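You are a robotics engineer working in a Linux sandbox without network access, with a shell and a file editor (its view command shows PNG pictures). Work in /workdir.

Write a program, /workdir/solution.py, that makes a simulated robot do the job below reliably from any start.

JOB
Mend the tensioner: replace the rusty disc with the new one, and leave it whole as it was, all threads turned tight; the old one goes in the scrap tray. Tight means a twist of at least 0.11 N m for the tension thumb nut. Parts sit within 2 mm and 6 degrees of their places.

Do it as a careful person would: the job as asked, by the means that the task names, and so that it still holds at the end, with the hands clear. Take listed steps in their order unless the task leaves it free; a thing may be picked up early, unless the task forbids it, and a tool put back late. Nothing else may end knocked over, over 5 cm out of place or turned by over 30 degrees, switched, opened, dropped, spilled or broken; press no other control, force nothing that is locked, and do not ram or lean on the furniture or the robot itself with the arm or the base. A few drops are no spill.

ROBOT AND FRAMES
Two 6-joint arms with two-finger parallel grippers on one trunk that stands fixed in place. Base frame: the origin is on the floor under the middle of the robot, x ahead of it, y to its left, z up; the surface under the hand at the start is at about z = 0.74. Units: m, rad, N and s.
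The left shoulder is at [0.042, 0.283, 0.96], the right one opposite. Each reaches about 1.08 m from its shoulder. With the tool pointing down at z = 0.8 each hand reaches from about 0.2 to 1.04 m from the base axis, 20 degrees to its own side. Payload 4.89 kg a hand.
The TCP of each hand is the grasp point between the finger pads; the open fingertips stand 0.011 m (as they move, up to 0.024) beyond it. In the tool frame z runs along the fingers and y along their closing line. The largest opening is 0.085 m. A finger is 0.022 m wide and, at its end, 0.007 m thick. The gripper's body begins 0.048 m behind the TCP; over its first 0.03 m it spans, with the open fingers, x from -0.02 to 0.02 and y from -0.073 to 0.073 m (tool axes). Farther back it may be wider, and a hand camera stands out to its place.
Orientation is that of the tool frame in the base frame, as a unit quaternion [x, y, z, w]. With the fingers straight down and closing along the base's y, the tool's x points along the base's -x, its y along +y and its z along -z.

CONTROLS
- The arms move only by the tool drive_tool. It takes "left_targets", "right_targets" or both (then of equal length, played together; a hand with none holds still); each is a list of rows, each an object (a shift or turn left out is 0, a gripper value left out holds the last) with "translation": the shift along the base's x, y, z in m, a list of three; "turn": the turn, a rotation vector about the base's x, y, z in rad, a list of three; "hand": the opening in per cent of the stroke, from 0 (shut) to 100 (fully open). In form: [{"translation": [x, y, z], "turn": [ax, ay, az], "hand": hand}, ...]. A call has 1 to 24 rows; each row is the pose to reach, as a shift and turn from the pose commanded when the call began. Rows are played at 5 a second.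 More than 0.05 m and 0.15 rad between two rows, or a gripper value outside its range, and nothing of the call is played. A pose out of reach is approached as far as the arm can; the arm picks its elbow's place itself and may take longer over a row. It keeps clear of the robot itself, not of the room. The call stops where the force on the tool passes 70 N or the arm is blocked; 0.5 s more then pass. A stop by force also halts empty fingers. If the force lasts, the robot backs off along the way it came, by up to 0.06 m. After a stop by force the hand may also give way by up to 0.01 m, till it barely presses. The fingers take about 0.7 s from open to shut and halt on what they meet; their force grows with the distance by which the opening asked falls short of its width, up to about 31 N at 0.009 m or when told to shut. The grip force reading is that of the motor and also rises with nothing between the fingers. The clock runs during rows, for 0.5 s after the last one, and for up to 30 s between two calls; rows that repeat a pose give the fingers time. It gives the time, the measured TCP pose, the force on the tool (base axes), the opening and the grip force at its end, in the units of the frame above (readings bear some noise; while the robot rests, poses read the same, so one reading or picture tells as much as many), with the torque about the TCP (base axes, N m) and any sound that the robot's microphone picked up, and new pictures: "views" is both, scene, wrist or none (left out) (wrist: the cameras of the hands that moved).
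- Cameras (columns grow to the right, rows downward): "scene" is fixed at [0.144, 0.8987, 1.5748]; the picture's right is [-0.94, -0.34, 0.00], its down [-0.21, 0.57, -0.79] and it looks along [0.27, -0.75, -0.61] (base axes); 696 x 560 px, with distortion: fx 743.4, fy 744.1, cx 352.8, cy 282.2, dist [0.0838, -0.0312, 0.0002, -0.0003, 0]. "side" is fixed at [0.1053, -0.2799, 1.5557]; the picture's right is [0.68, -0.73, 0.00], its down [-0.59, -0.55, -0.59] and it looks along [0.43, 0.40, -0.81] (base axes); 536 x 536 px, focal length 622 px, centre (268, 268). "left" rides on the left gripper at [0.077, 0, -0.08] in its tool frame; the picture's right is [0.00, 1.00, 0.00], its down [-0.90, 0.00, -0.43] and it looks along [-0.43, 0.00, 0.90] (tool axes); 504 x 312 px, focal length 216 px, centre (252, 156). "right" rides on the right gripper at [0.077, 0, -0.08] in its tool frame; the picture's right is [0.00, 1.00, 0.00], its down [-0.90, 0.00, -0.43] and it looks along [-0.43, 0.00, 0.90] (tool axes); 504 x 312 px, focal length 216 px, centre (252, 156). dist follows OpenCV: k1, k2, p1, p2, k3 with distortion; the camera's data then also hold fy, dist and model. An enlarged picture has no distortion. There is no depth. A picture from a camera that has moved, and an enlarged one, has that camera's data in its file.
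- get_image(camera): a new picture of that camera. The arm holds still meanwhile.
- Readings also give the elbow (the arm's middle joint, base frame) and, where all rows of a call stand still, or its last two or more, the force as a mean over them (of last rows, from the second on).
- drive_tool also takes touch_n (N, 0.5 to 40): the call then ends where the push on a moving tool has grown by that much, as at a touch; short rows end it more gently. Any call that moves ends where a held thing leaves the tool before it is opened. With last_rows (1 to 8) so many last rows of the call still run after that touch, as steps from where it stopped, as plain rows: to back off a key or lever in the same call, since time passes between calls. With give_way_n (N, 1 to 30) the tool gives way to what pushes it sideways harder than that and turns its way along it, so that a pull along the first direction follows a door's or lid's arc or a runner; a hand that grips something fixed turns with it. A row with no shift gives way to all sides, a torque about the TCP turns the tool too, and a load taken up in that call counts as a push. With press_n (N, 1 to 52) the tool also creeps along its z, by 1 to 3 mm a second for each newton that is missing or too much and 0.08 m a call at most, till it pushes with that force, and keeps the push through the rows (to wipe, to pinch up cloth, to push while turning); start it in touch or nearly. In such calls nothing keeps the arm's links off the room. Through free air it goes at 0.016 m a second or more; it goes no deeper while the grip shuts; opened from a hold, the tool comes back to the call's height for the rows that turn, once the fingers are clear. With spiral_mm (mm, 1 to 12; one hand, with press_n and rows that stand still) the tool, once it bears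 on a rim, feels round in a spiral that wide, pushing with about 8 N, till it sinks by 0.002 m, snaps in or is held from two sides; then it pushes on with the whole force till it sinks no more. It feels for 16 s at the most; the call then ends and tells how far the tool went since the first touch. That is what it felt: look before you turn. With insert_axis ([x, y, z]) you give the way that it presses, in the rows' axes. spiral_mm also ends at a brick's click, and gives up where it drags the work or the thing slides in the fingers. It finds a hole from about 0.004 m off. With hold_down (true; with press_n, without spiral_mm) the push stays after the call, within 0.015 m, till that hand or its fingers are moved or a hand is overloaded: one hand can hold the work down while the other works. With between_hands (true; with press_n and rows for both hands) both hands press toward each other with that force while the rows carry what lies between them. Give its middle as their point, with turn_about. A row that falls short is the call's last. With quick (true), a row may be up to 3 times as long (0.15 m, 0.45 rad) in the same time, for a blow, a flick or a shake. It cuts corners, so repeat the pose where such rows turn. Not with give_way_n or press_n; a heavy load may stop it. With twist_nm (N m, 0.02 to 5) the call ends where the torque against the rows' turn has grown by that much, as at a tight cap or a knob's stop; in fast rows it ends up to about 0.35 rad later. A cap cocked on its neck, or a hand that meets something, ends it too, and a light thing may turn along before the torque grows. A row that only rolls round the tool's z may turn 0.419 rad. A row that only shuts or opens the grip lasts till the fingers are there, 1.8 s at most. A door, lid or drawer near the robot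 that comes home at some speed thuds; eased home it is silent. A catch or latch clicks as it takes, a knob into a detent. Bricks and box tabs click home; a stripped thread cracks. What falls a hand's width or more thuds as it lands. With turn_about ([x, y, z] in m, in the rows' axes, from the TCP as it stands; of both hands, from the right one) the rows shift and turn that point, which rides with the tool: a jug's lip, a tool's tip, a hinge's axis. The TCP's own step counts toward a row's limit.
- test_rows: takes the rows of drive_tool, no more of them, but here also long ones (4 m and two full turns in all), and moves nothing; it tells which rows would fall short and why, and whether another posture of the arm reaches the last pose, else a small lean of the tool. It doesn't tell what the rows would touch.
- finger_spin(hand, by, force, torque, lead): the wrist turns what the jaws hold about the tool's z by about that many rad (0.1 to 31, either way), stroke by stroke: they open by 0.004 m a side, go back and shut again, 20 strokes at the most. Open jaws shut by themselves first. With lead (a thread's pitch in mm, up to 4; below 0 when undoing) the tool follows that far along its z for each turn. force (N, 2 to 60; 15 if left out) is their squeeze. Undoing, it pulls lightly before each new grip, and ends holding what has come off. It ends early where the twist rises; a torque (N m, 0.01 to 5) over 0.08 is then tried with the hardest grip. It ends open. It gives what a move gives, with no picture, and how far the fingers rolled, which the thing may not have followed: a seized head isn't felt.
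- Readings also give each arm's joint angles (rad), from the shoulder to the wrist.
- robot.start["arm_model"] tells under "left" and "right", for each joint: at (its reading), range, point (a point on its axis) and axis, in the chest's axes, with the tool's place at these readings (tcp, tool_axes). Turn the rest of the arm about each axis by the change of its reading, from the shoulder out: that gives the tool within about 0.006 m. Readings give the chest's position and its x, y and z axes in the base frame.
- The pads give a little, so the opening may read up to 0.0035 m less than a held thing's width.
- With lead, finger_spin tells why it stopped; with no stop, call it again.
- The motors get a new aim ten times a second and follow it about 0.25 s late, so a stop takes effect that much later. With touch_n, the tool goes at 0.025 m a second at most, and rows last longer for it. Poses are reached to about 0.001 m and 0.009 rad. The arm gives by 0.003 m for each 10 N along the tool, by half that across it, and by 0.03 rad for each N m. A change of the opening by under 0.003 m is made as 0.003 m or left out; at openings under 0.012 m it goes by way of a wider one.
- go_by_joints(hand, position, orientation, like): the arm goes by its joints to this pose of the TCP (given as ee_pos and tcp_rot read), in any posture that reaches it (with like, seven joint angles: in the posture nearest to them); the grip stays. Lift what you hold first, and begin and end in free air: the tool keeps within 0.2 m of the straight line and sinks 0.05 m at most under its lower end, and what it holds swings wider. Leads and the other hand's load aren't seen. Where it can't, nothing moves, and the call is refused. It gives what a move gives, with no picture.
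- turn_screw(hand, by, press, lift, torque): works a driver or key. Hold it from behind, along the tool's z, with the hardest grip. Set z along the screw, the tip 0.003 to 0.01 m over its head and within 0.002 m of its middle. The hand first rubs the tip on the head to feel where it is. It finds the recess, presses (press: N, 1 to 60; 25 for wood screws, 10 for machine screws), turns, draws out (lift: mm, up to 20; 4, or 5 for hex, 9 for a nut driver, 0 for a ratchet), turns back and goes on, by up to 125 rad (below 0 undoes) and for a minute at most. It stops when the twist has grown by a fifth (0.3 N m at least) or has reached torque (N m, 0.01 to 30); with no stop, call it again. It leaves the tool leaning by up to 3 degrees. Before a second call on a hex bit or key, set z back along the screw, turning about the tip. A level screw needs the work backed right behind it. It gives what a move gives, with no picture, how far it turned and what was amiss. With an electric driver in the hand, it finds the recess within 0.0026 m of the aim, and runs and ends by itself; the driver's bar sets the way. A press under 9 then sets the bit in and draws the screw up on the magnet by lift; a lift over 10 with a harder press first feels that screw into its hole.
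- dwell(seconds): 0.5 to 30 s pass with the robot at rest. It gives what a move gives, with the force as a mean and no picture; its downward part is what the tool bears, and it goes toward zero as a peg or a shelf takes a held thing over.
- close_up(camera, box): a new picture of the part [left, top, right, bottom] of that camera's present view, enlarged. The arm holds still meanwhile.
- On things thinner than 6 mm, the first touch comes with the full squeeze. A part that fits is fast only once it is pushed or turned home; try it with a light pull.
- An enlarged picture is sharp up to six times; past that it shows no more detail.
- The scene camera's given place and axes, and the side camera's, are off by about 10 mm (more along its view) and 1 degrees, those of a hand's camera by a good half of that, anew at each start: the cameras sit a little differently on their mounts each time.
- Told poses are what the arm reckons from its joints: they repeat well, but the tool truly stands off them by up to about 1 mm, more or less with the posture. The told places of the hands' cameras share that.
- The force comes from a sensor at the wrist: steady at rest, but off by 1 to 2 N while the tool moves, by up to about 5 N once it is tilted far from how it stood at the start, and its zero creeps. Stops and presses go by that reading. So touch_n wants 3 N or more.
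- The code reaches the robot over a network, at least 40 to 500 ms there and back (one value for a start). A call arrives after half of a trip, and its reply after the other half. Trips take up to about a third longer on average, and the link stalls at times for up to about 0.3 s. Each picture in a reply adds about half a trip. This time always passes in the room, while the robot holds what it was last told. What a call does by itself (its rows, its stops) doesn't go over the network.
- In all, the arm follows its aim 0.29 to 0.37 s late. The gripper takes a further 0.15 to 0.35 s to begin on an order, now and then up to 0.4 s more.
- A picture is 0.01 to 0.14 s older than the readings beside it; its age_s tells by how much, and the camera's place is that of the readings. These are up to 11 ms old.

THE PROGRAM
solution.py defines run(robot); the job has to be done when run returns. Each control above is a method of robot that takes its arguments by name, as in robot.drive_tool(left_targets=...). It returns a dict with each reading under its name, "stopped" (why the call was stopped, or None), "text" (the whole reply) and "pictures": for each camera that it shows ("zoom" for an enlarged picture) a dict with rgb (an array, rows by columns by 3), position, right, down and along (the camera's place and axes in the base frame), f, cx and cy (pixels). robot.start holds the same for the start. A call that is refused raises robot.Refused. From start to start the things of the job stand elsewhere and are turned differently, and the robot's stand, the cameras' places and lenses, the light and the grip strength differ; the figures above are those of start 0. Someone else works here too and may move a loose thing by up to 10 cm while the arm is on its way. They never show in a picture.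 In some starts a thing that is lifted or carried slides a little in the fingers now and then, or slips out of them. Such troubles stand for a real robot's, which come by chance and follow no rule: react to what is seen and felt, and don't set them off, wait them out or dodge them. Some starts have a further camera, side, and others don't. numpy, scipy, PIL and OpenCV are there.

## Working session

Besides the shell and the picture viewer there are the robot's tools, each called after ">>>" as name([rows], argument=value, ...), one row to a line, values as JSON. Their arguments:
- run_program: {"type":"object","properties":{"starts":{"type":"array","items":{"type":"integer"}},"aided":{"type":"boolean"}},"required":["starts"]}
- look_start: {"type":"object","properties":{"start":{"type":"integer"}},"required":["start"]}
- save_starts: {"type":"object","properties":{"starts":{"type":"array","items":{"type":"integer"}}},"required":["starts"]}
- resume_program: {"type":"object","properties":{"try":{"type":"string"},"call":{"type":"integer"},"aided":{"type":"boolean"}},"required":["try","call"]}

Start 0 reads:
t: 0.0
left_ee_pos: [0.5134, 0.2253, 1.0388]
left_tcp_rot: [0.0, 1.0, 0.0, -0.001]
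left_force: [0.0, 0.0, 0.0]
left_torque: [0.0, 0.0, 0.0]
left_gripper_width: 0.0852
left_finger_force: 0.0
left_joint angles: [0.131, -0.007, 0.0, 1.847, 1.838, 1.571, 0.131]
left_elbow: [0.056, 0.4131, 1.385]
right_ee_pos: [0.5342, -0.1697, 1.0974]
right_tcp_rot: [0.0, 1.0, 0.0, 0.001]
right_force: [0.0, 0.0, 0.0]
right_torque: [0.0, 0.0, 0.0]
right_gripper_width: 0.0852
right_finger_force: 0.1
right_joint angles: [0.234, 0.07, 0.0, 1.614, 1.686, 1.571, 0.234]
right_elbow: [0.0871, -0.4061, 1.3839]
chest position: [-0.0001, 0.0001, 0.9601]
chest axes: [[1.0, -0.0002, 0.0], [0.0002, 1.0, 0.0], [0.0, 0.0, 1.0]]
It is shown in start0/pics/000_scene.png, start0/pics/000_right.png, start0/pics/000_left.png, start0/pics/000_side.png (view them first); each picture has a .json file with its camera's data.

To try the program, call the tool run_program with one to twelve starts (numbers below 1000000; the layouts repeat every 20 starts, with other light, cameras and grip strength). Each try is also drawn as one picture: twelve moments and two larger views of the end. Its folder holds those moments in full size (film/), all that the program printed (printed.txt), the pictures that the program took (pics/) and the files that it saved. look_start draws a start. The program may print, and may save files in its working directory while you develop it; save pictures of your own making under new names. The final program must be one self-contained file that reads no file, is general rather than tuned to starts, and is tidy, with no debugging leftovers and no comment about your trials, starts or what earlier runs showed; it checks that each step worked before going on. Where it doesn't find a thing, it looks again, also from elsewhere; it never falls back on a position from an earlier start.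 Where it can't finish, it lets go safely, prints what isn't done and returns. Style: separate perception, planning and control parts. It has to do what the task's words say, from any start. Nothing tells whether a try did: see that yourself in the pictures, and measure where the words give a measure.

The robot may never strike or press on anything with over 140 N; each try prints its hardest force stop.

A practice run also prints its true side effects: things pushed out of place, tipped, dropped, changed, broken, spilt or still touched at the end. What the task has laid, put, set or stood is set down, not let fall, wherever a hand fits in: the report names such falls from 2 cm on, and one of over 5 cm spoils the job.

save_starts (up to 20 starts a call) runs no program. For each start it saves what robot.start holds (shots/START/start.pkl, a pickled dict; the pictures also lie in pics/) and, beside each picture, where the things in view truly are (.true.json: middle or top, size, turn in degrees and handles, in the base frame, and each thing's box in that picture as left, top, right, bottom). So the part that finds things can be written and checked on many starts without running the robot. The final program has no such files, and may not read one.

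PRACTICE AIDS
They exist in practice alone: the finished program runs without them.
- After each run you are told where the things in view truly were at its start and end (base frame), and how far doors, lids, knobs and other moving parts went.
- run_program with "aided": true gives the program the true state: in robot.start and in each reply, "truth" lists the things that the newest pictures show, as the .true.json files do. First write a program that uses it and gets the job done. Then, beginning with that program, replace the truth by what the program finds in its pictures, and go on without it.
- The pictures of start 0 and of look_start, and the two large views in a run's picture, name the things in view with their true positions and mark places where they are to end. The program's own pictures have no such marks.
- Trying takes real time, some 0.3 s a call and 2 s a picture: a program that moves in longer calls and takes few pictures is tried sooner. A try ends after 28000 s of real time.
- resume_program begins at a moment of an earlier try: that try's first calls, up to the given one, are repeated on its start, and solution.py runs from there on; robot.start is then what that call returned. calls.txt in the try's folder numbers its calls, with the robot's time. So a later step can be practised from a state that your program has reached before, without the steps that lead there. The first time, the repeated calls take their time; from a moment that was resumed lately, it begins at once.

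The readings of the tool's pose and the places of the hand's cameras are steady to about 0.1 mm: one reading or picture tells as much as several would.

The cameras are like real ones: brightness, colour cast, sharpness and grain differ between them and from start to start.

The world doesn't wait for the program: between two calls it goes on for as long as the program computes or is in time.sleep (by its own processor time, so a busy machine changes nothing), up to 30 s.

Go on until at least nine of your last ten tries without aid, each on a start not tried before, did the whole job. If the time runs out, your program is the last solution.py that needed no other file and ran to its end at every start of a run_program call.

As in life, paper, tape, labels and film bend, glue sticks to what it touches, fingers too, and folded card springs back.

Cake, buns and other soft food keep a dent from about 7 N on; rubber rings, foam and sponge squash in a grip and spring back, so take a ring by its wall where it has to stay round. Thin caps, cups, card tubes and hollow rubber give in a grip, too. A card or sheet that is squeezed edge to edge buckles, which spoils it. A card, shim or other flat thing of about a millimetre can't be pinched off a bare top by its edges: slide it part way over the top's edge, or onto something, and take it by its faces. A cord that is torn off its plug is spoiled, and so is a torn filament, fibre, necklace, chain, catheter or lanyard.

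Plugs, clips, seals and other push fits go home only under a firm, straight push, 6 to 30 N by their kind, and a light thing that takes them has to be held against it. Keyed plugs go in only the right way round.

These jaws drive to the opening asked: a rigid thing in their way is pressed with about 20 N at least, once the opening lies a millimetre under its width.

```bash
cd /workdir; ls -laR . | head -60; cat start0/pics/*.json; nproc; free -g; python3 -V; pip list 2>/dev/null
```

```text
.:
total 16
drwxr-xr-x  4 agent agent 4096 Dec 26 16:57 .
drwxr-xr-x 22 root  root  4096 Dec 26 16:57 ..
drwxr-xr-x  2 agent agent 4096 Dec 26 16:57 pics
drwxr-xr-x  3 agent agent 4096 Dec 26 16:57 start0

./pics:
total 8
drwxr-xr-x 2 agent agent 4096 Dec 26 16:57 .
drwxr-xr-x 4 agent agent 4096 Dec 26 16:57 ..

./start0:
total 12
drwxr-xr-x 3 agent agent 4096 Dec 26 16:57 .
drwxr-xr-x 4 agent agent 4096 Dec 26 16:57 ..
drwxr-xr-x 2 agent agent 4096 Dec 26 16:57 pics

./start0/pics:
total 1264
drwxr-xr-x 2 agent agent   4096 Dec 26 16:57 .
drwxr-xr-x 3 agent agent   4096 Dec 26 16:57 ..
-rw-r--r-- 1 agent agent    193 Jan  1  1970 000_left.json
-rw-r--r-- 1 agent agent 241872 Jan  1  1970 000_left.png
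-rw-r--r-- 1 agent agent    197 Jan  1  1970 000_right.json
-rw-r--r-- 1 agent agent 211603 Jan  1  1970 000_right.png
-rw-r--r-- 1 agent agent    277 Jan  1  1970 000_scene.json
-rw-r--r-- 1 agent agent 431830 Jan  1  1970 000_scene.png
-rw-r--r-- 1 agent agent    196 Jan  1  1970 000_side.json
-rw-r--r-- 1 agent agent 373997 Jan  1  1970 000_side.png
{"position": [0.4375, 0.2254, 1.1189], "right": [0.0002, 1.0, -0.0007], "down": [0.9029, 0.0, 0.4298], "along": [0.4298, -0.0007, -0.9029], "f": 215.6, "cx": 252.0, "cy": 156.0, "age_s": 0.051}{"position": [0.4572, -0.1705, 1.1771], "right": [0.0014, 1.0, -0.0004], "down": [0.9019, -0.0012, 0.4319], "along": [0.4319, -0.001, -0.9019], "f": 215.6, "cx": 252.0, "cy": 156.0, "age_s": 0.039}{"position": [0.144, 0.8987, 1.5748], "right": [-0.9397, -0.3421, 0.0], "down": [-0.2081, 0.5715, -0.7937], "along": [0.2716, -0.7458, -0.6083], "f": 743.4, "cx": 352.8, "cy": 282.2, "fy": 744.1, "dist": [0.0838, -0.0312, 0.0002, -0.0003, 0], "model": "radial", "age_s": 0.029}{"position": [0.1053, -0.2799, 1.5557], "right": [0.6813, -0.732, 0.0], "down": [-0.5931, -0.552, -0.5861], "along": [0.429, 0.3993, -0.8102], "f": 622.5, "cx": 268.0, "cy": 268.0, "age_s": 0.021}2
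               total        used        free      shared  buff/cache   available
Mem:               3           0           3           0           0           3
Swap:              0           0           0
Python 3.13.15
```

View /workdir/start0/pics/000_scene.png

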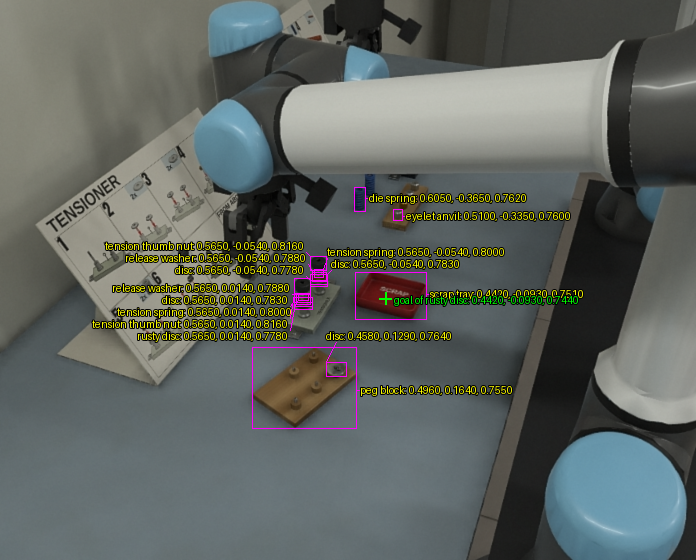

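View /workdir/start0/pics/000_right.png

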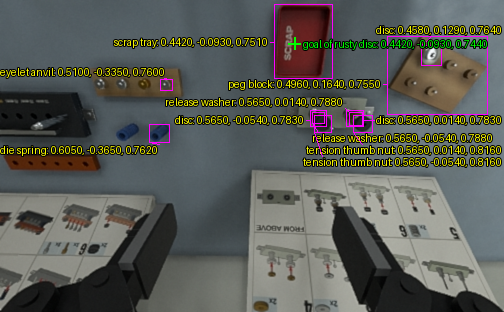

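View /workdir/start0/pics/000_left.png

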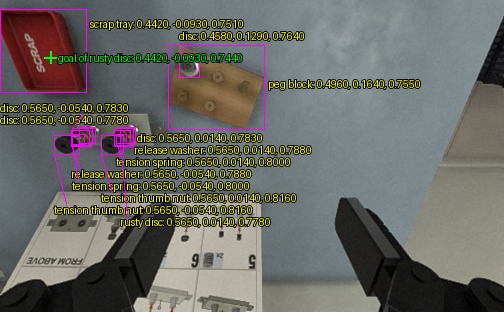

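View /workdir/start0/pics/000_side.png

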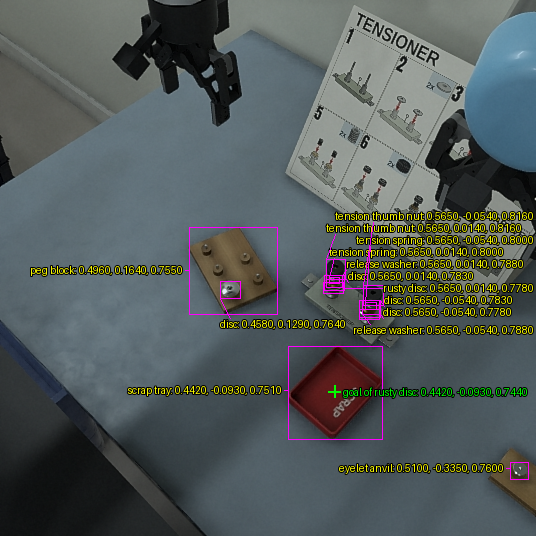

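>>> save_starts(starts=[0,1,2,3,4,5,6,7,8,9,10,11,12,13,14,15,16,17,18,19])

```text
shots/0: start.pkl, pics/000_scene.true.json, pics/000_right.true.json, pics/000_left.true.json, pics/000_side.true.json
shots/1: start.pkl, pics/000_scene.true.json, pics/000_right.true.json, pics/000_left.true.json, pics/000_side.true.json
shots/2: start.pkl, pics/000_scene.true.json, pics/000_right.true.json, pics/000_left.true.json, pics/000_side.true.json
shots/3: start.pkl, pics/000_scene.true.json, pics/000_right.true.json, pics/000_left.true.json, pics/000_side.true.json
shots/4: start.pkl, pics/000_scene.true.json, pics/000_right.true.json, pics/000_left.true.json, pics/000_side.true.json
shots/5: start.pkl, pics/000_scene.true.json, pics/000_right.true.json, pics/000_left.true.json, pics/000_side.true.json
shots/6: start.pkl, pics/000_scene.true.json, pics/000_right.true.json, pics/000_left.true.json, pics/000_side.true.json
shots/7: start.pkl, pics/000_scene.true.json, pics/000_right.true.json, pics/000_left.true.json, pics/000_side.true.json
shots/8: start.pkl, pics/000_scene.true.json, pics/000_right.true.json, pics/000_left.true.json, pics/000_side.true.json
shots/9: start.pkl, pics/000_scene.true.json, pics/000_right.true.json, pics/000_left.true.json, pics/000_side.true.json
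shots/10: start.pkl, pics/000_scene.true.json, pics/000_right.true.json, pics/000_left.true.json, pics/000_side.true.json
shots/11: start.pkl, pics/000_scene.true.json, pics/000_right.true.json, pics/000_left.true.json, pics/000_side.true.json
shots/12: start.pkl, pics/000_scene.true.json, pics/000_right.true.json, pics/000_left.true.json, pics/000_side.true.json
shots/13: start.pkl, pics/000_scene.true.json, pics/000_right.true.json, pics/000_left.true.json, pics/000_side.true.json
shots/14: start.pkl, pics/000_scene.true.json, pics/000_right.true.json, pics/000_left.true.json, pics/000_side.true.json
shots/15: start.pkl, pics/000_scene.true.json, pics/000_right.true.json, pics/000_left.true.json, pics/000_side.true.json
shots/16: start.pkl, pics/000_scene.true.json, pics/000_right.true.json, pics/000_left.true.json, pics/000_side.true.json
shots/17: start.pkl, pics/000_scene.true.json, pics/000_right.true.json, pics/000_left.true.json, pics/000_side.true.json
shots/18: start.pkl, pics/000_scene.true.json, pics/000_right.true.json, pics/000_left.true.json, pics/000_side.true.json
shots/19: start.pkl, pics/000_scene.true.json, pics/000_right.true.json, pics/000_left.true.json, pics/000_side.true.json
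```

```bash
cd /workdir; ls shots/0 shots/0/pics; cat shots/0/pics/000_side.true.json; echo; python3 -c "
import pickle
d=pickle.load(open('shots/0/start.pkl','rb'))
for k,v in d.items():
    if k=='pictures':
        for c,p in v.items(): print(c,{a:(b if a!='rgb' else b.shape) for a,b in p.items()})
    else: print(k,v)
import numpy,scipy,cv2,PIL;print(numpy.__version__,scipy.__version__,cv2.__version__,PIL.__version__)
"; python3 -c "import matplotlib; print(matplotlib.__version__)"; python3 -c "import torch"; python3 -c "import sklearn"; which gcc
```

```text
shots/0:
pics
start.pkl

shots/0/pics:
000_left.json
000_left.png
000_left.true.json
000_right.json
000_right.png
000_right.true.json
000_scene.json
000_scene.png
000_scene.true.json
000_side.json
000_side.png
000_side.true.json
{"time_s": 0.0, "things": [{"name": "disc", "centre": [0.458, 0.129, 0.764], "size": [0.03, 0.029, 0.004], "yaw": -110.0, "tilt": 0, "foot_top_z": [0.762, 0.766], "box": [220, 281, 240, 298]}, {"name": "disc", "centre": [0.565, 0.014, 0.783], "size": [0.03, 0.029, 0.004], "yaw": -90.0, "tilt": 180, "foot_top_z": [0.78, 0.785], "box": [324, 275, 344, 290]}, {"name": "release washer", "centre": [0.565, 0.014, 0.788], "size": [0.024, 0.023, 0.006], "yaw": -90.0, "tilt": 0, "foot_top_z": [0.785, 0.791], "box": [326, 275, 342, 287]}, {"name": "tension spring", "centre": [0.565, 0.014, 0.8], "size": [0.016, 0.015, 0.018], "yaw": -90.0, "tilt": 0, "foot_top_z": [0.791, 0.809], "box": [329, 277, 339, 283]}, {"name": "disc", "centre": [0.565, -0.054, 0.778], "size": [0.03, 0.029, 0.004], "yaw": -90.0, "tilt": 0, "foot_top_z": [0.776, 0.78], "box": [359, 309, 379, 319]}, {"name": "disc", "centre": [0.565, -0.054, 0.783], "size": [0.03, 0.029, 0.004], "yaw": -90.0, "tilt": 180, "foot_top_z": [0.78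, 0.785], "box": [359, 300, 380, 317]}, {"name": "release washer", "centre": [0.565, -0.054, 0.788], "size": [0.024, 0.023, 0.006], "yaw": -90.0, "tilt": 0, "foot_top_z": [0.785, 0.791], "box": [362, 300, 379, 314]}, {"name": "tension spring", "centre": [0.565, -0.054, 0.8], "size": [0.016, 0.015, 0.018], "yaw": -90.0, "tilt": 0, "foot_top_z": [0.791, 0.809], "box": [365, 302, 376, 309]}, {"name": "tension thumb nut", "centre": [0.565, 0.014, 0.816], "size": [0.026, 0.025, 0.014], "yaw": -90.0, "tilt": 0, "foot_top_z": [0.809, 0.823], "box": [326, 259, 345, 279]}, {"name": "tension thumb nut", "centre": [0.565, -0.054, 0.816], "size": [0.026, 0.025, 0.014], "yaw": -90.0, "tilt": 0, "foot_top_z": [0.809, 0.823], "box": [363, 285, 383, 305]}, {"name": "rusty disc", "centre": [0.565, 0.014, 0.778], "size": [0.03, 0.029, 0.004], "yaw": -90.0, "tilt": 0, "foot_top_z": [0.776, 0.78], "box": [323, 282, 343, 293]}, {"name": "scrap tray", "top": [0.442, -0.093, 0.744], "size": [0.104, 0.079], "yaw": 179.0}, {"name": "peg block", "centre": [0.496, 0.164, 0.755], "size": [0.14, 0.092, 0.03], "yaw": -110.0, "tilt": 0, "foot_top_z": [0.74, 0.77], "box": [189, 227, 277, 314]}, {"name": "scrap tray", "centre": [0.442, -0.093, 0.751], "size": [0.11, 0.085, 0.022], "yaw": 179.0, "tilt": 0, "foot_top_z": [0.74, 0.762], "box": [288, 346, 382, 439]}, {"name": "eyelet anvil", "centre": [0.51, -0.335, 0.76], "size": [0.018, 0.018, 0.029], "yaw": -90.0, "tilt": 0, "foot_top_z": [0.746, 0.775], "box": [510, 462, 528, 479]}, {"name": "die spring", "centre": [0.605, -0.365, 0.762], "size": [0.023, 0.022, 0.045], "yaw": -90.0, "tilt": 0, "foot_top_z": [0.74, 0.785]}]}
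stopped None
text t: 0.0
left_ee_pos: [0.5134, 0.2253, 1.0388]
left_tcp_rot: [0.0, 1.0, 0.0, -0.001]
left_force: [0.0, 0.0, 0.0]
left_torque: [0.0, 0.0, 0.0]
left_gripper_width: 0.0852
left_finger_force: 0.0
left_joint angles: [0.131, -0.007, 0.0, 1.847, 1.838, 1.571, 0.131]
left_elbow: [0.056, 0.4131, 1.385]
right_ee_pos: [0.5342, -0.1697, 1.0974]
right_tcp_rot: [0.0, 1.0, 0.0, 0.001]
right_force: [0.0, 0.0, 0.0]
right_torque: [0.0, 0.0, 0.0]
right_gripper_width: 0.0852
right_finger_force: 0.1
right_joint angles: [0.234, 0.07, 0.0, 1.614, 1.686, 1.571, 0.234]
right_elbow: [0.0871, -0.4061, 1.3839]
chest position: [-0.0001, 0.0001, 0.9601]
chest axes: [[1.0, -0.0002, 0.0], [0.0002, 1.0, 0.0], [0.0, 0.0, 1.0]]
t 0.0
left_ee_pos [0.5134, 0.2253, 1.0388]
left_tcp_rot [0.0, 1.0, 0.0, -0.001]
left_force [0.0, 0.0, 0.0]
left_torque [0.0, 0.0, 0.0]
left_gripper_width 0.0852
left_finger_force 0.0
left_joint angles [0.131, -0.007, 0.0, 1.847, 1.838, 1.571, 0.131]
left_elbow [0.056, 0.4131, 1.385]
right_ee_pos [0.5342, -0.1697, 1.0974]
right_tcp_rot [0.0, 1.0, 0.0, 0.001]
right_force [0.0, 0.0, 0.0]
right_torque [0.0, 0.0, 0.0]
right_gripper_width 0.0852
right_finger_force 0.1
right_joint angles [0.234, 0.07, 0.0, 1.614, 1.686, 1.571, 0.234]
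right_elbow [0.0871, -0.4061, 1.3839]
chest position [-0.0001, 0.0001, 0.9601]
chest axes [[1.0, -0.0002, 0.0], [0.0002, 1.0, 0.0], [0.0, 0.0, 1.0]]
scene {'position': array([0.144 , 0.8987, 1.5748]), 'right': array([-0.9397, -0.3421,  0.    ]), 'down': array([-0.2081,  0.5715, -0.7937]), 'along': array([ 0.2716, -0.7458, -0.6083]), 'f': 743.4, 'cx': 352.8, 'cy': 282.2, 'fy': 744.1, 'dist': array([ 0.0838, -0.0312,  0.0002, -0.0003,  0.    ]), 'model': 'radial', 'age_s': 0.029, 'rgb': (560, 696, 3)}
right {'position': array([ 0.4572, -0.1705,  1.1771]), 'right': array([ 1.4e-03,  1.0e+00, -4.0e-04]), 'down': array([ 0.9019, -0.0012,  0.4319]), 'along': array([ 0.4319, -0.001 , -0.9019]), 'f': 215.6, 'cx': 252.0, 'cy': 156.0, 'age_s': 0.039, 'rgb': (312, 504, 3)}
left {'position': array([0.4375, 0.2254, 1.1189]), 'right': array([ 2.e-04,  1.e+00, -7.e-04]), 'down': array([0.9029, 0.    , 0.4298]), 'along': array([ 4.298e-01, -7.000e-04, -9.029e-01]), 'f': 215.6, 'cx': 252.0, 'cy': 156.0, 'age_s': 0.051, 'rgb': (312, 504, 3)}
side {'position': array([ 0.1053, -0.2799,  1.5557]), 'right': array([ 0.6813, -0.732 ,  0.    ]), 'down': array([-0.5931, -0.552 , -0.5861]), 'along': array([ 0.429 ,  0.3993, -0.8102]), 'f': 622.5, 'cx': 268.0, 'cy': 268.0, 'age_s': 0.021, 'rgb': (536, 536, 3)}
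arm_model {'left': {'at': [0.13038, -0.00681, 0.0, 1.84603, 1.83783, 1.57132, 0.13142], 'range': [[-2.96706, 2.96706], [-1.65806, 1.95477], [0.0, 0.0], [0.03491, 2.86234], [-1.15192, 4.76475], [-2.96706, 2.96706], [-3.05433, 3.05433]], 'point': [[0.06, 0.42, 0.0], [0.0421, 0.2832, 0.0], [0.0421, 0.2832, 0.0], [0.0562, 0.4134, 0.425], [0.431, 0.3643, 0.3211], [0.4144, 0.2384, 0.3211], [0.5135, 0.2254, 0.2209]], 'axis': [[0.0, 0.0, -1.0], [0.1301, 0.9915, 0.0], [0.0, 0.0, 0.0], [0.1301, 0.9915, 0.0], [-0.1301, -0.9915, 0.0], [0.9915, -0.1301, -0.0012], [0.0012, -0.0006, 1.0]], 'slides': [False, False, False, False, False, False, False], 'tcp': [0.5133, 0.2255, 0.0789], 'tool_axes': [[-1.0, -0.001, 0.0012], [-0.001, 1.0, 0.0006], [-0.0012, 0.0006, -1.0]]}, 'right': {'at': [0.23318, 0.06964, 0.0, 1.61495, 1.68599, 1.57045, 0.23318], 'range': [[-2.96706, 2.96706], [-1.65806, 1.95477], [0.0, 0.0], [0.03491, 2.86234], [-1.15192, 4.76475], [-2.96706, 2.96706], [-3.05433, 3.05433]], 'point': [[0.06, -0.42, 0.0], [0.0281, -0.2857, 0.0], [0.0281, -0.2857, 0.0], [0.0872, -0.4064, 0.424], [0.4661, -0.3164, 0.3794], [0.4367, -0.1928, 0.3794], [0.5342, -0.1697, 0.2796]], 'axis': [[0.0, 0.0, 1.0], [-0.231, 0.973, 0.0], [0.0, 0.0, 0.0], [-0.231, 0.973, 0.0], [0.231, -0.973, 0.0], [-0.973, -0.231, -0.0014], [0.0013, 0.0006, -1.0]], 'slides': [False, False, False, False, False, False, False], 'tcp': [0.5344, -0.1696, 0.1375], 'tool_axes': [[-1.0, 0.0, -0.0013], [0.0, 1.0, 0.0006], [0.0013, 0.0006, -1.0]]}}
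2.3.5 1.16.1 4.12.0 12.3.0Traceback (most recent call last):
  File "<string>", line 1, in <module>
    import matplotlib; print(matplotlib.__version__)
    ^^^^^^^^^^^^^^^^^
ModuleNotFoundError: No module named 'matplotlib'
Traceback (most recent call last):
  File "<string>", line 1, in <module>
    import torch
ModuleNotFoundError: No module named 'torch'
Traceback (most recent call last):
  File "<string>", line 1, in <module>
    import sklearn
ModuleNotFoundError: No module named 'sklearn'
which: no gcc in (/usr/local/sbin:/usr/local/bin:/usr/sbin:/usr/bin:/sbin:/bin)
```

```bash
cd /workdir; cat > /tmp/summ.py <<'E'
import json,glob,pickle,sys
for s in range(20):
    T={}
    for f in glob.glob(f'shots/{s}/pics/*.true.json'):
        for t in json.load(open(f))['things']:
            k=(t['name'],tuple(t.get('centre',t.get('top'))))
            T[k]=t
    d=pickle.load(open(f'shots/{s}/start.pkl','rb'))
    print('==',s,list(d['pictures']),d['left_ee_pos'],d['right_ee_pos'],d['chest position'],d['pictures']['scene']['position'], d['pictures']['left']['f'],d['pictures']['right']['f'])
    for k in sorted(T):
        t=T[k]
        if 'centre' in t and t['name'] not in('release washer','tension spring'): print('   ',t['name'],t['centre'],t['size'],t['yaw'],t['tilt'],t['foot_top_z'])
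E
python3 /tmp/summ.py
```

```text
== 0 ['scene', 'right', 'left', 'side'] [0.5134, 0.2253, 1.0388] [0.5342, -0.1697, 1.0974] [-0.0001, 0.0001, 0.9601] [0.144  0.8987 1.5748] 215.6 215.6
    die spring [0.605, -0.365, 0.762] [0.023, 0.022, 0.045] -90.0 0 [0.74, 0.785]
    disc [0.458, 0.129, 0.764] [0.03, 0.029, 0.004] -110.0 0 [0.762, 0.766]
    disc [0.565, -0.054, 0.778] [0.03, 0.029, 0.004] -90.0 0 [0.776, 0.78]
    disc [0.565, -0.054, 0.783] [0.03, 0.029, 0.004] -90.0 180 [0.78, 0.785]
    disc [0.565, 0.014, 0.783] [0.03, 0.029, 0.004] -90.0 180 [0.78, 0.785]
    eyelet anvil [0.51, -0.335, 0.76] [0.018, 0.018, 0.029] -90.0 0 [0.746, 0.775]
    peg block [0.496, 0.164, 0.755] [0.14, 0.092, 0.03] -110.0 0 [0.74, 0.77]
    rusty disc [0.565, 0.014, 0.778] [0.03, 0.029, 0.004] -90.0 0 [0.776, 0.78]
    scrap tray [0.442, -0.093, 0.751] [0.11, 0.085, 0.022] 179.0 0 [0.74, 0.762]
    tension thumb nut [0.565, -0.054, 0.816] [0.026, 0.025, 0.014] -90.0 0 [0.809, 0.823]
    tension thumb nut [0.565, 0.014, 0.816] [0.026, 0.025, 0.014] -90.0 0 [0.809, 0.823]
== 1 ['scene', 'right', 'left', 'side'] [0.6869, 0.3325, 1.0227] [0.6544, -0.2315, 1.0692] [0.0001, 0.0, 0.9598] [0.1228 0.6901 1.3891] 215.6 215.6
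    die spring [0.605, -0.43, 0.762] [0.023, 0.022, 0.045] -90.0 0 [0.74, 0.785]
    die spring [0.605, -0.365, 0.762] [0.023, 0.022, 0.045] -90.0 0 [0.74, 0.785]
    disc [0.452, 0.133, 0.764] [0.03, 0.029, 0.004] -91.0 0 [0.762, 0.766]
    disc [0.565, -0.054, 0.778] [0.03, 0.029, 0.004] -90.0 0 [0.776, 0.78]
    disc [0.565, -0.054, 0.783] [0.03, 0.029, 0.004] -90.0 180 [0.78, 0.785]
    disc [0.565, 0.014, 0.783] [0.03, 0.029, 0.004] -90.0 180 [0.78, 0.785]
    eyelet anvil [0.51, -0.335, 0.76] [0.018, 0.018, 0.029] -90.0 0 [0.746, 0.775]
    leaflet [0.852, -0.112, 0.873] [0.42, 0.193, 0.265] -90.0 0 [0.74, 1.005]
    rusty disc [0.565, 0.014, 0.778] [0.03, 0.029, 0.004] -90.0 0 [0.776, 0.78]
    tension thumb nut [0.565, -0.054, 0.816] [0.026, 0.025, 0.014] -90.0 0 [0.809, 0.823]
    tension thumb nut [0.565, 0.014, 0.816] [0.026, 0.025, 0.014] -90.0 0 [0.809, 0.823]
== 2 ['scene', 'right', 'left', 'side'] [0.6744, 0.4072, 1.0517] [0.6461, -0.2398, 1.0702] [-0.0, -0.0, 0.96] [0.2619 0.6914 1.4019] 215.6 215.6
    die spring [0.605, -0.38, 0.762] [0.023, 0.022, 0.045] -90.0 0 [0.74, 0.785]
    die spring [0.605, -0.315, 0.762] [0.023, 0.022, 0.045] -90.0 0 [0.74, 0.785]
    disc [0.562, 0.223, 0.764] [0.03, 0.029, 0.004] -95.0 0 [0.762, 0.766]
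    disc [0.565, -0.004, 0.778] [0.03, 0.029, 0.004] -90.0 0 [0.776, 0.78]
    disc [0.565, -0.004, 0.783] [0.03, 0.029, 0.004] -90.0 180 [0.78, 0.785]
    disc [0.565, 0.064, 0.783] [0.03, 0.029, 0.004] -90.0 180 [0.78, 0.785]
    eyelet anvil [0.51, -0.285, 0.76] [0.018, 0.018, 0.029] -90.0 0 [0.746, 0.775]
    rusty disc [0.565, 0.064, 0.778] [0.03, 0.029, 0.004] -90.0 0 [0.776, 0.78]
    scrap tray [0.599, -0.136, 0.751] [0.11, 0.085, 0.022] -129.0 0 [0.74, 0.762]
    tension thumb nut [0.565, -0.004, 0.816] [0.026, 0.025, 0.014] -90.0 0 [0.809, 0.823]
    tension thumb nut [0.565, 0.064, 0.816] [0.026, 0.025, 0.014] -90.0 0 [0.809, 0.823]
== 3 ['scene', 'right', 'left', 'side'] [0.5863, 0.2445, 1.0855] [0.6496, -0.3183, 1.0461] [-0.0001, 0.0, 0.96] [ 0.305  -0.6287  1.3982] 215.6 215.6
    die spring [0.605, -0.43, 0.762] [0.023, 0.022, 0.045] -90.0 0 [0.74, 0.785]
    die spring [0.605, -0.365, 0.762] [0.023, 0.022, 0.045] -90.0 0 [0.74, 0.785]
    disc [0.513, 0.164, 0.764] [0.03, 0.029, 0.004] -90.0 0 [0.762, 0.766]
    disc [0.565, -0.054, 0.778] [0.03, 0.029, 0.004] -90.0 0 [0.776, 0.78]
    disc [0.565, -0.054, 0.783] [0.03, 0.029, 0.004] -90.0 180 [0.78, 0.785]
    disc [0.565, 0.014, 0.783] [0.03, 0.029, 0.004] -90.0 180 [0.78, 0.785]
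    eyelet anvil [0.51, -0.335, 0.76] [0.018, 0.018, 0.029] -90.0 0 [0.746, 0.775]
    hook anvil [0.51, -0.375, 0.76] [0.018, 0.018, 0.029] -90.0 0 [0.746, 0.775]
    rusty disc [0.565, 0.014, 0.778] [0.03, 0.029, 0.004] -90.0 0 [0.776, 0.78]
    tension thumb nut [0.565, -0.054, 0.816] [0.026, 0.025, 0.014] -90.0 0 [0.809, 0.823]
    tension thumb nut [0.565, 0.014, 0.816] [0.026, 0.025, 0.014] -90.0 0 [0.809, 0.823]
== 4 ['scene', 'right', 'left', 'side'] [0.6378, 0.2729, 1.1066] [0.6327, -0.235, 1.0362] [0.0001, 0.0001, 0.96] [0.1306 0.8068 1.7328] 215.6 215.6
    die spring [0.605, -0.38, 0.762] [0.023, 0.022, 0.045] -90.0 0 [0.74, 0.785]
    die spring [0.605, -0.315, 0.762] [0.023, 0.022, 0.045] -90.0 0 [0.74, 0.785]
    disc [0.474, 0.185, 0.764] [0.03, 0.029, 0.004] -73.0 0 [0.762, 0.766]
    disc [0.565, -0.004, 0.778] [0.03, 0.029, 0.004] -90.0 0 [0.776, 0.78]
    disc [0.565, -0.004, 0.783] [0.03, 0.029, 0.004] -90.0 180 [0.78, 0.785]
    disc [0.565, 0.064, 0.783] [0.03, 0.029, 0.004] -90.0 180 [0.78, 0.785]
    eyelet anvil [0.51, -0.285, 0.76] [0.018, 0.018, 0.029] -90.0 0 [0.746, 0.775]
    hook anvil [0.51, -0.325, 0.76] [0.018, 0.018, 0.029] -90.0 0 [0.746, 0.775]
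    rusty disc [0.565, 0.064, 0.778] [0.03, 0.029, 0.004] -90.0 0 [0.776, 0.78]
    tension thumb nut [0.565, -0.004, 0.816] [0.026, 0.025, 0.014] -90.0 0 [0.809, 0.823]
    tension thumb nut [0.565, 0.064, 0.816] [0.026, 0.025, 0.014] -90.0 0 [0.809, 0.823]
== 5 ['scene', 'right', 'left', 'side'] [0.5054, 0.2427, 1.0875] [0.5234, -0.1992, 1.1074] [0.0, -0.0, 0.96] [ 0.1637 -0.6204  1.3431] 215.6 215.6
    disc [0.416, 0.202, 0.764] [0.03, 0.029, 0.004] -116.0 0 [0.762, 0.766]
    disc [0.565, -0.004, 0.778] [0.03, 0.029, 0.004] -90.0 0 [0.776, 0.78]
    disc [0.565, -0.004, 0.783] [0.03, 0.029, 0.004] -90.0 180 [0.78, 0.785]
    disc [0.565, 0.064, 0.783] [0.03, 0.029, 0.004] -90.0 180 [0.78, 0.785]
    eyelet anvil [0.51, -0.285, 0.76] [0.018, 0.018, 0.029] -90.0 0 [0.746, 0.775]
    hook anvil [0.51, -0.325, 0.76] [0.018, 0.018, 0.029] -90.0 0 [0.746, 0.775]
    peg block [0.457, 0.232, 0.755] [0.14, 0.092, 0.03] -116.0 0 [0.74, 0.77]
    rusty disc [0.565, 0.064, 0.778] [0.03, 0.029, 0.004] -90.0 0 [0.776, 0.78]
    scrap tray [0.554, -0.149, 0.751] [0.11, 0.085, 0.022] -55.0 0 [0.74, 0.762]
    tension thumb nut [0.565, -0.004, 0.816] [0.026, 0.025, 0.014] -90.0 0 [0.809, 0.823]
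    tension thumb nut [0.565, 0.064, 0.816] [0.026, 0.025, 0.014] -90.0 0 [0.809, 0.823]
== 6 ['scene', 'right', 'left', 'side'] [0.5038, 0.2466, 1.0876] [0.5807, -0.2748, 1.0421] [0.0, 0.0001, 0.9601] [ 0.0021 -0.5514  1.3178] 215.6 215.6
    die spring [0.605, -0.38, 0.762] [0.023, 0.022, 0.045] -90.0 0 [0.74, 0.785]
    die spring [0.605, -0.315, 0.762] [0.023, 0.022, 0.045] -90.0 0 [0.74, 0.785]
    disc [0.441, 0.159, 0.764] [0.03, 0.029, 0.004] -105.0 0 [0.762, 0.766]
    disc [0.565, -0.004, 0.778] [0.03, 0.029, 0.004] -90.0 0 [0.776, 0.78]
    disc [0.565, -0.004, 0.783] [0.03, 0.029, 0.004] -90.0 180 [0.78, 0.785]
    disc [0.565, 0.064, 0.783] [0.03, 0.029, 0.004] -90.0 180 [0.78, 0.785]
    eyelet anvil [0.51, -0.285, 0.76] [0.018, 0.018, 0.029] -90.0 0 [0.746, 0.775]
    hook anvil [0.51, -0.325, 0.76] [0.018, 0.018, 0.029] -90.0 0 [0.746, 0.775]
    rusty disc [0.565, 0.064, 0.778] [0.03, 0.029, 0.004] -90.0 0 [0.776, 0.78]
    tension thumb nut [0.565, -0.004, 0.816] [0.026, 0.025, 0.014] -90.0 0 [0.809, 0.823]
    tension thumb nut [0.565, 0.064, 0.816] [0.026, 0.025, 0.014] -90.0 0 [0.809, 0.823]
== 7 ['scene', 'right', 'left', 'side'] [0.6318, 0.2067, 1.0155] [0.5844, -0.2632, 1.0619] [0.0, -0.0, 0.96] [ 0.2452 -0.6088  1.3483] 215.6 215.6
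    die spring [0.605, -0.365, 0.762] [0.023, 0.022, 0.045] -90.0 0 [0.74, 0.785]
    disc [0.532, 0.139, 0.764] [0.03, 0.029, 0.004] -94.0 0 [0.762, 0.766]
    disc [0.565, -0.054, 0.778] [0.03, 0.029, 0.004] -90.0 0 [0.776, 0.78]
    disc [0.565, -0.054, 0.783] [0.03, 0.029, 0.004] -90.0 180 [0.78, 0.785]
    disc [0.565, 0.014, 0.783] [0.03, 0.029, 0.004] -90.0 180 [0.78, 0.785]
    eyelet anvil [0.51, -0.335, 0.76] [0.018, 0.018, 0.029] -90.0 0 [0.746, 0.775]
    peg block [0.559, 0.182, 0.755] [0.14, 0.092, 0.03] -94.0 0 [0.74, 0.77]
    rusty disc [0.565, 0.014, 0.778] [0.03, 0.029, 0.004] -90.0 0 [0.776, 0.78]
    scrap tray [0.596, -0.182, 0.751] [0.11, 0.085, 0.022] -77.0 0 [0.74, 0.762]
    tension thumb nut [0.565, -0.054, 0.816] [0.026, 0.025, 0.014] -90.0 0 [0.809, 0.823]
    tension thumb nut [0.565, 0.014, 0.816] [0.026, 0.025, 0.014] -90.0 0 [0.809, 0.823]
== 8 ['scene', 'right', 'left', 'side'] [0.5958, 0.3549, 1.0405] [0.523, -0.2021, 1.117] [-0.0002, 0.0001, 0.9601] [ 0.5904 -0.5589  1.4989] 215.6 215.6
    disc [0.523, 0.211, 0.764] [0.03, 0.029, 0.004] -102.0 0 [0.762, 0.766]
    disc [0.565, -0.004, 0.778] [0.03, 0.029, 0.004] -90.0 0 [0.776, 0.78]
    disc [0.565, -0.004, 0.783] [0.03, 0.029, 0.004] -90.0 180 [0.78, 0.785]
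    disc [0.565, 0.064, 0.783] [0.03, 0.029, 0.004] -90.0 180 [0.78, 0.785]
    eyelet anvil [0.51, -0.285, 0.76] [0.018, 0.018, 0.029] -90.0 0 [0.746, 0.775]
    hook anvil [0.51, -0.325, 0.76] [0.018, 0.018, 0.029] -90.0 0 [0.746, 0.775]
    peg block [0.556, 0.249, 0.755] [0.14, 0.092, 0.03] -102.0 0 [0.74, 0.77]
    rusty disc [0.565, 0.064, 0.778] [0.03, 0.029, 0.004] -90.0 0 [0.776, 0.78]
    scrap tray [0.596, -0.167, 0.751] [0.11, 0.085, 0.022] -82.0 0 [0.74, 0.762]
    tension thumb nut [0.565, -0.004, 0.816] [0.026, 0.025, 0.014] -90.0 0 [0.809, 0.823]
    tension thumb nut [0.565, 0.064, 0.816] [0.026, 0.025, 0.014] -90.0 0 [0.809, 0.823]
== 9 ['scene', 'right', 'left', 'side'] [0.5893, 0.3484, 1.0865] [0.6802, -0.2274, 1.0266] [0.0002, -0.0, 0.9599] [ 0.2924 -0.714   1.2412] 215.6 215.6
    die spring [0.605, -0.38, 0.762] [0.023, 0.022, 0.045] -90.0 0 [0.74, 0.785]
    die spring [0.605, -0.315, 0.762] [0.023, 0.022, 0.045] -90.0 0 [0.74, 0.785]
    disc [0.458, 0.164, 0.764] [0.03, 0.029, 0.004] -61.0 0 [0.762, 0.766]
    disc [0.565, -0.004, 0.778] [0.03, 0.029, 0.004] -90.0 0 [0.776, 0.78]
    disc [0.565, -0.004, 0.783] [0.03, 0.029, 0.004] -90.0 180 [0.78, 0.785]
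    disc [0.565, 0.064, 0.783] [0.03, 0.029, 0.004] -90.0 180 [0.78, 0.785]
    leaflet [0.799, -0.059, 0.873] [0.42, 0.193, 0.265] -76.0 0 [0.74, 1.005]
    rusty disc [0.565, 0.064, 0.778] [0.03, 0.029, 0.004] -90.0 0 [0.776, 0.78]
    scrap tray [0.542, -0.161, 0.751] [0.11, 0.085, 0.022] -86.0 0 [0.74, 0.762]
    tension thumb nut [0.565, -0.004, 0.816] [0.026, 0.025, 0.014] -90.0 0 [0.809, 0.823]
    tension thumb nut [0.565, 0.064, 0.816] [0.026, 0.025, 0.014] -90.0 0 [0.809, 0.823]
== 10 ['scene', 'right', 'left', 'side'] [0.514, 0.3053, 1.0649] [0.6607, -0.2575, 1.0294] [-0.0001, -0.0001, 0.96] [-0.0744  0.5529  1.3581] 215.6 215.6
    die spring [0.605, -0.38, 0.762] [0.023, 0.022, 0.045] -90.0 0 [0.74, 0.785]
    die spring [0.605, -0.315, 0.762] [0.023, 0.022, 0.045] -90.0 0 [0.74, 0.785]
    disc [0.565, -0.004, 0.778] [0.03, 0.029, 0.004] -90.0 0 [0.776, 0.78]
    disc [0.565, -0.004, 0.783] [0.03, 0.029, 0.004] -90.0 180 [0.78, 0.785]
    disc [0.565, 0.064, 0.783] [0.03, 0.029, 0.004] -90.0 180 [0.78, 0.785]
    disc [0.634, 0.199, 0.764] [0.03, 0.029, 0.004] -56.0 0 [0.762, 0.766]
    eyelet anvil [0.51, -0.285, 0.76] [0.018, 0.018, 0.029] -90.0 0 [0.746, 0.775]
    leaflet [0.793, -0.108, 0.873] [0.42, 0.193, 0.265] -91.0 0 [0.74, 1.005]
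    rusty disc [0.565, 0.064, 0.778] [0.03, 0.029, 0.004] -90.0 0 [0.776, 0.78]
    tension thumb nut [0.565, -0.004, 0.816] [0.026, 0.025, 0.014] -90.0 0 [0.809, 0.823]
    tension thumb nut [0.565, 0.064, 0.816] [0.026, 0.025, 0.014] -90.0 0 [0.809, 0.823]
== 11 ['scene', 'right', 'left', 'side'] [0.5998, 0.2992, 1.1083] [0.5321, -0.1763, 1.0125] [-0.0, -0.0, 0.9599] [0.3719 0.6506 1.4058] 215.6 215.6
    die spring [0.605, -0.315, 0.762] [0.023, 0.022, 0.045] -90.0 0 [0.74, 0.785]
    disc [0.496, 0.188, 0.764] [0.03, 0.029, 0.004] -106.0 0 [0.762, 0.766]
    disc [0.565, -0.004, 0.778] [0.03, 0.029, 0.004] -90.0 0 [0.776, 0.78]
    disc [0.565, -0.004, 0.783] [0.03, 0.029, 0.004] -90.0 180 [0.78, 0.785]
    disc [0.565, 0.064, 0.783] [0.03, 0.029, 0.004] -90.0 180 [0.78, 0.785]
    eyelet anvil [0.51, -0.285, 0.76] [0.018, 0.018, 0.029] -90.0 0 [0.746, 0.775]
    hook anvil [0.51, -0.325, 0.76] [0.018, 0.018, 0.029] -90.0 0 [0.746, 0.775]
    rusty disc [0.565, 0.064, 0.778] [0.03, 0.029, 0.004] -90.0 0 [0.776, 0.78]
    scrap tray [0.532, -0.155, 0.751] [0.11, 0.085, 0.022] 132.0 0 [0.74, 0.762]
    tension thumb nut [0.565, -0.004, 0.816] [0.026, 0.025, 0.014] -90.0 0 [0.809, 0.823]
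    tension thumb nut [0.565, 0.064, 0.816] [0.026, 0.025, 0.014] -90.0 0 [0.809, 0.823]
== 12 ['scene', 'right', 'left', 'side'] [0.6111, 0.343, 1.0964] [0.5626, -0.1993, 1.0599] [-0.0001, -0.0, 0.96] [0.2488 0.6438 1.4687] 215.6 215.6
    die spring [0.605, -0.315, 0.762] [0.023, 0.022, 0.045] -90.0 0 [0.74, 0.785]
    disc [0.419, 0.114, 0.764] [0.03, 0.029, 0.004] -92.0 0 [0.762, 0.766]
    disc [0.565, -0.004, 0.778] [0.03, 0.029, 0.004] -90.0 0 [0.776, 0.78]
    disc [0.565, -0.004, 0.783] [0.03, 0.029, 0.004] -90.0 180 [0.78, 0.785]
    disc [0.565, 0.064, 0.783] [0.03, 0.029, 0.004] -90.0 180 [0.78, 0.785]
    eyelet anvil [0.51, -0.285, 0.76] [0.018, 0.018, 0.029] -90.0 0 [0.746, 0.775]
    hook anvil [0.51, -0.325, 0.76] [0.018, 0.018, 0.029] -90.0 0 [0.746, 0.775]
    rusty disc [0.565, 0.064, 0.778] [0.03, 0.029, 0.004] -90.0 0 [0.776, 0.78]
    scrap tray [0.533, -0.125, 0.751] [0.11, 0.085, 0.022] -114.0 0 [0.74, 0.762]
    tension thumb nut [0.565, -0.004, 0.816] [0.026, 0.025, 0.014] -90.0 0 [0.809, 0.823]
    tension thumb nut [0.565, 0.064, 0.816] [0.026, 0.025, 0.014] -90.0 0 [0.809, 0.823]
== 13 ['scene', 'right', 'left', 'side'] [0.6449, 0.362, 1.0671] [0.5348, -0.1675, 1.0598] [-0.0, -0.0, 0.96] [0.3131 0.687  1.4076] 215.6 215.6
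    disc [0.615, 0.046, 0.778] [0.03, 0.029, 0.004] -90.0 0 [0.776, 0.78]
    disc [0.615, 0.046, 0.783] [0.03, 0.029, 0.004] -90.0 180 [0.78, 0.785]
    disc [0.615, 0.114, 0.783] [0.03, 0.029, 0.004] -90.0 180 [0.78, 0.785]
    disc [0.677, 0.209, 0.764] [0.03, 0.029, 0.004] -82.0 0 [0.762, 0.766]
    eyelet anvil [0.56, -0.315, 0.76] [0.018, 0.018, 0.029] -90.0 0 [0.746, 0.775]
    eyelet anvil [0.56, -0.235, 0.76] [0.018, 0.018, 0.029] -90.0 0 [0.746, 0.775]
    hook anvil [0.56, -0.275, 0.76] [0.018, 0.018, 0.029] -90.0 0 [0.746, 0.775]
    rusty disc [0.615, 0.114, 0.778] [0.03, 0.029, 0.004] -90.0 0 [0.776, 0.78]
    scrap tray [0.539, -0.092, 0.751] [0.11, 0.085, 0.022] -103.0 0 [0.74, 0.762]
    tension thumb nut [0.615, 0.046, 0.816] [0.026, 0.025, 0.014] -90.0 0 [0.809, 0.823]
    tension thumb nut [0.615, 0.114, 0.816] [0.026, 0.025, 0.014] -90.0 0 [0.809, 0.823]
== 14 ['scene', 'right', 'left', 'side'] [0.601, 0.2837, 1.1105] [0.5727, -0.2273, 1.0491] [0.0001, -0.0001, 0.9601] [ 0.0321 -0.5837  1.1915] 215.6 215.6
    die spring [0.605, -0.315, 0.762] [0.023, 0.022, 0.045] -90.0 0 [0.74, 0.785]
    disc [0.43, 0.176, 0.764] [0.03, 0.029, 0.004] -116.0 0 [0.762, 0.766]
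    disc [0.565, -0.004, 0.778] [0.03, 0.029, 0.004] -90.0 0 [0.776, 0.78]
    disc [0.565, -0.004, 0.783] [0.03, 0.029, 0.004] -90.0 180 [0.78, 0.785]
    disc [0.565, 0.064, 0.783] [0.03, 0.029, 0.004] -90.0 180 [0.78, 0.785]
    eyelet anvil [0.51, -0.365, 0.76] [0.018, 0.018, 0.029] -90.0 0 [0.746, 0.775]
    eyelet anvil [0.51, -0.285, 0.76] [0.018, 0.018, 0.029] -90.0 0 [0.746, 0.775]
    hook anvil [0.51, -0.325, 0.76] [0.018, 0.018, 0.029] -90.0 0 [0.746, 0.775]
    rusty disc [0.565, 0.064, 0.778] [0.03, 0.029, 0.004] -90.0 0 [0.776, 0.78]
    tension thumb nut [0.565, -0.004, 0.816] [0.026, 0.025, 0.014] -90.0 0 [0.809, 0.823]
    tension thumb nut [0.565, 0.064, 0.816] [0.026, 0.025, 0.014] -90.0 0 [0.809, 0.823]
== 15 ['scene', 'right', 'left', 'side'] [0.6268, 0.3514, 1.1005] [0.5569, -0.0644, 1.0759] [-0.0001, 0.0, 0.96] [0.4725 0.7105 1.3834] 215.6 215.6
    die spring [0.705, -0.215, 0.762] [0.023, 0.022, 0.045] -90.0 0 [0.74, 0.785]
    disc [0.665, 0.096, 0.778] [0.03, 0.029, 0.004] -90.0 0 [0.776, 0.78]
    disc [0.665, 0.096, 0.783] [0.03, 0.029, 0.004] -90.0 180 [0.78, 0.785]
    disc [0.665, 0.164, 0.783] [0.03, 0.029, 0.004] -90.0 180 [0.78, 0.785]
    disc [0.741, 0.25, 0.764] [0.03, 0.029, 0.004] -91.0 0 [0.762, 0.766]
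    eyelet anvil [0.61, -0.265, 0.76] [0.018, 0.018, 0.029] -90.0 0 [0.746, 0.775]
    eyelet anvil [0.61, -0.185, 0.76] [0.018, 0.018, 0.029] -90.0 0 [0.746, 0.775]
    hook anvil [0.61, -0.225, 0.76] [0.018, 0.018, 0.029] -90.0 0 [0.746, 0.775]
    rusty disc [0.665, 0.164, 0.778] [0.03, 0.029, 0.004] -90.0 0 [0.776, 0.78]
    tension thumb nut [0.665, 0.096, 0.816] [0.026, 0.025, 0.014] -90.0 0 [0.809, 0.823]
    tension thumb nut [0.665, 0.164, 0.816] [0.026, 0.025, 0.014] -90.0 0 [0.809, 0.823]
== 16 ['scene', 'right', 'left', 'side'] [0.5396, 0.3495, 1.029] [0.5444, -0.133, 1.0246] [0.0, 0.0001, 0.9601] [0.1374 0.6977 1.391 ] 215.6 215.6
    die spring [0.605, -0.265, 0.762] [0.023, 0.022, 0.045] -90.0 0 [0.74, 0.785]
    disc [0.441, 0.194, 0.764] [0.03, 0.029, 0.004] -52.0 0 [0.762, 0.766]
    disc [0.565, 0.046, 0.778] [0.03, 0.029, 0.004] -90.0 0 [0.776, 0.78]
    disc [0.565, 0.046, 0.783] [0.03, 0.029, 0.004] -90.0 180 [0.78, 0.785]
    disc [0.565, 0.114, 0.783] [0.03, 0.029, 0.004] -90.0 180 [0.78, 0.785]
    eyelet anvil [0.51, -0.235, 0.76] [0.018, 0.018, 0.029] -90.0 0 [0.746, 0.775]
    hook anvil [0.51, -0.275, 0.76] [0.018, 0.018, 0.029] -90.0 0 [0.746, 0.775]
    rusty disc [0.565, 0.114, 0.778] [0.03, 0.029, 0.004] -90.0 0 [0.776, 0.78]
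    scrap tray [0.509, -0.082, 0.751] [0.11, 0.085, 0.022] -104.0 0 [0.74, 0.762]
    tension thumb nut [0.565, 0.046, 0.816] [0.026, 0.025, 0.014] -90.0 0 [0.809, 0.823]
    tension thumb nut [0.565, 0.114, 0.816] [0.026, 0.025, 0.014] -90.0 0 [0.809, 0.823]
== 17 ['scene', 'right', 'left', 'side'] [0.5073, 0.2391, 1.1163] [0.5306, -0.1834, 1.0159] [0.0001, -0.0001, 0.9601] [ 0.1354 -0.2935  1.6195] 215.6 215.6
    disc [0.448, 0.11, 0.764] [0.03, 0.029, 0.004] -101.0 0 [0.762, 0.766]
    disc [0.615, 0.046, 0.778] [0.03, 0.029, 0.004] -90.0 0 [0.776, 0.78]
    disc [0.615, 0.046, 0.783] [0.03, 0.029, 0.004] -90.0 180 [0.78, 0.785]
    disc [0.615, 0.114, 0.783] [0.03, 0.029, 0.004] -90.0 180 [0.78, 0.785]
    eyelet anvil [0.56, -0.315, 0.76] [0.018, 0.018, 0.029] -90.0 0 [0.746, 0.775]
    eyelet anvil [0.56, -0.235, 0.76] [0.018, 0.018, 0.029] -90.0 0 [0.746, 0.775]
    hook anvil [0.56, -0.275, 0.76] [0.018, 0.018, 0.029] -90.0 0 [0.746, 0.775]
    rusty disc [0.615, 0.114, 0.778] [0.03, 0.029, 0.004] -90.0 0 [0.776, 0.78]
    scrap tray [0.593, -0.103, 0.751] [0.11, 0.085, 0.022] -85.0 0 [0.74, 0.762]
    tension thumb nut [0.615, 0.046, 0.816] [0.026, 0.025, 0.014] -90.0 0 [0.809, 0.823]
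    tension thumb nut [0.615, 0.114, 0.816] [0.026, 0.025, 0.014] -90.0 0 [0.809, 0.823]
== 18 ['scene', 'right', 'left', 'side'] [0.5849, 0.2488, 1.0588] [0.5279, -0.1882, 1.0768] [0.0, -0.0002, 0.9599] [-0.0046 -0.5362  1.3455] 215.6 215.6
    die spring [0.605, -0.315, 0.762] [0.023, 0.022, 0.045] -90.0 0 [0.74, 0.785]
    disc [0.396, 0.163, 0.764] [0.03, 0.029, 0.004] -109.0 0 [0.762, 0.766]
    disc [0.565, -0.004, 0.778] [0.03, 0.029, 0.004] -90.0 0 [0.776, 0.78]
    disc [0.565, -0.004, 0.783] [0.03, 0.029, 0.004] -90.0 180 [0.78, 0.785]
    disc [0.565, 0.064, 0.783] [0.03, 0.029, 0.004] -90.0 180 [0.78, 0.785]
    eyelet anvil [0.51, -0.285, 0.76] [0.018, 0.018, 0.029] -90.0 0 [0.746, 0.775]
    hook anvil [0.51, -0.325, 0.76] [0.018, 0.018, 0.029] -90.0 0 [0.746, 0.775]
    rusty disc [0.565, 0.064, 0.778] [0.03, 0.029, 0.004] -90.0 0 [0.776, 0.78]
    scrap tray [0.455, -0.132, 0.751] [0.11, 0.085, 0.022] -103.0 0 [0.74, 0.762]
    tension thumb nut [0.565, -0.004, 0.816] [0.026, 0.025, 0.014] -90.0 0 [0.809, 0.823]
    tension thumb nut [0.565, 0.064, 0.816] [0.026, 0.025, 0.014] -90.0 0 [0.809, 0.823]
== 19 ['scene', 'right', 'left', 'side'] [0.657, 0.2453, 1.0516] [0.6691, -0.2335, 1.0397] [-0.0, -0.0001, 0.9598] [ 0.0814 -0.7012  1.1254] 215.6 215.6
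    die spring [0.605, -0.365, 0.762] [0.023, 0.022, 0.045] -90.0 0 [0.74, 0.785]
    disc [0.459, 0.169, 0.764] [0.03, 0.029, 0.004] -122.0 0 [0.762, 0.766]
    disc [0.565, -0.054, 0.778] [0.03, 0.029, 0.004] -90.0 0 [0.776, 0.78]
    disc [0.565, -0.054, 0.783] [0.03, 0.029, 0.004] -90.0 180 [0.78, 0.785]
    disc [0.565, 0.014, 0.783] [0.03, 0.029, 0.004] -90.0 180 [0.78, 0.785]
    eyelet anvil [0.51, -0.335, 0.76] [0.018, 0.018, 0.029] -90.0 0 [0.746, 0.775]
    leaflet [0.833, -0.088, 0.873] [0.42, 0.193, 0.265] -86.0 0 [0.74, 1.005]
    peg block [0.503, 0.194, 0.755] [0.14, 0.092, 0.03] -122.0 0 [0.74, 0.77]
    rusty disc [0.565, 0.014, 0.778] [0.03, 0.029, 0.004] -90.0 0 [0.776, 0.78]
    tension thumb nut [0.565, -0.054, 0.816] [0.026, 0.025, 0.014] -90.0 0 [0.809, 0.823]
    tension thumb nut [0.565, 0.014, 0.816] [0.026, 0.025, 0.014] -90.0 0 [0.809, 0.823]
```

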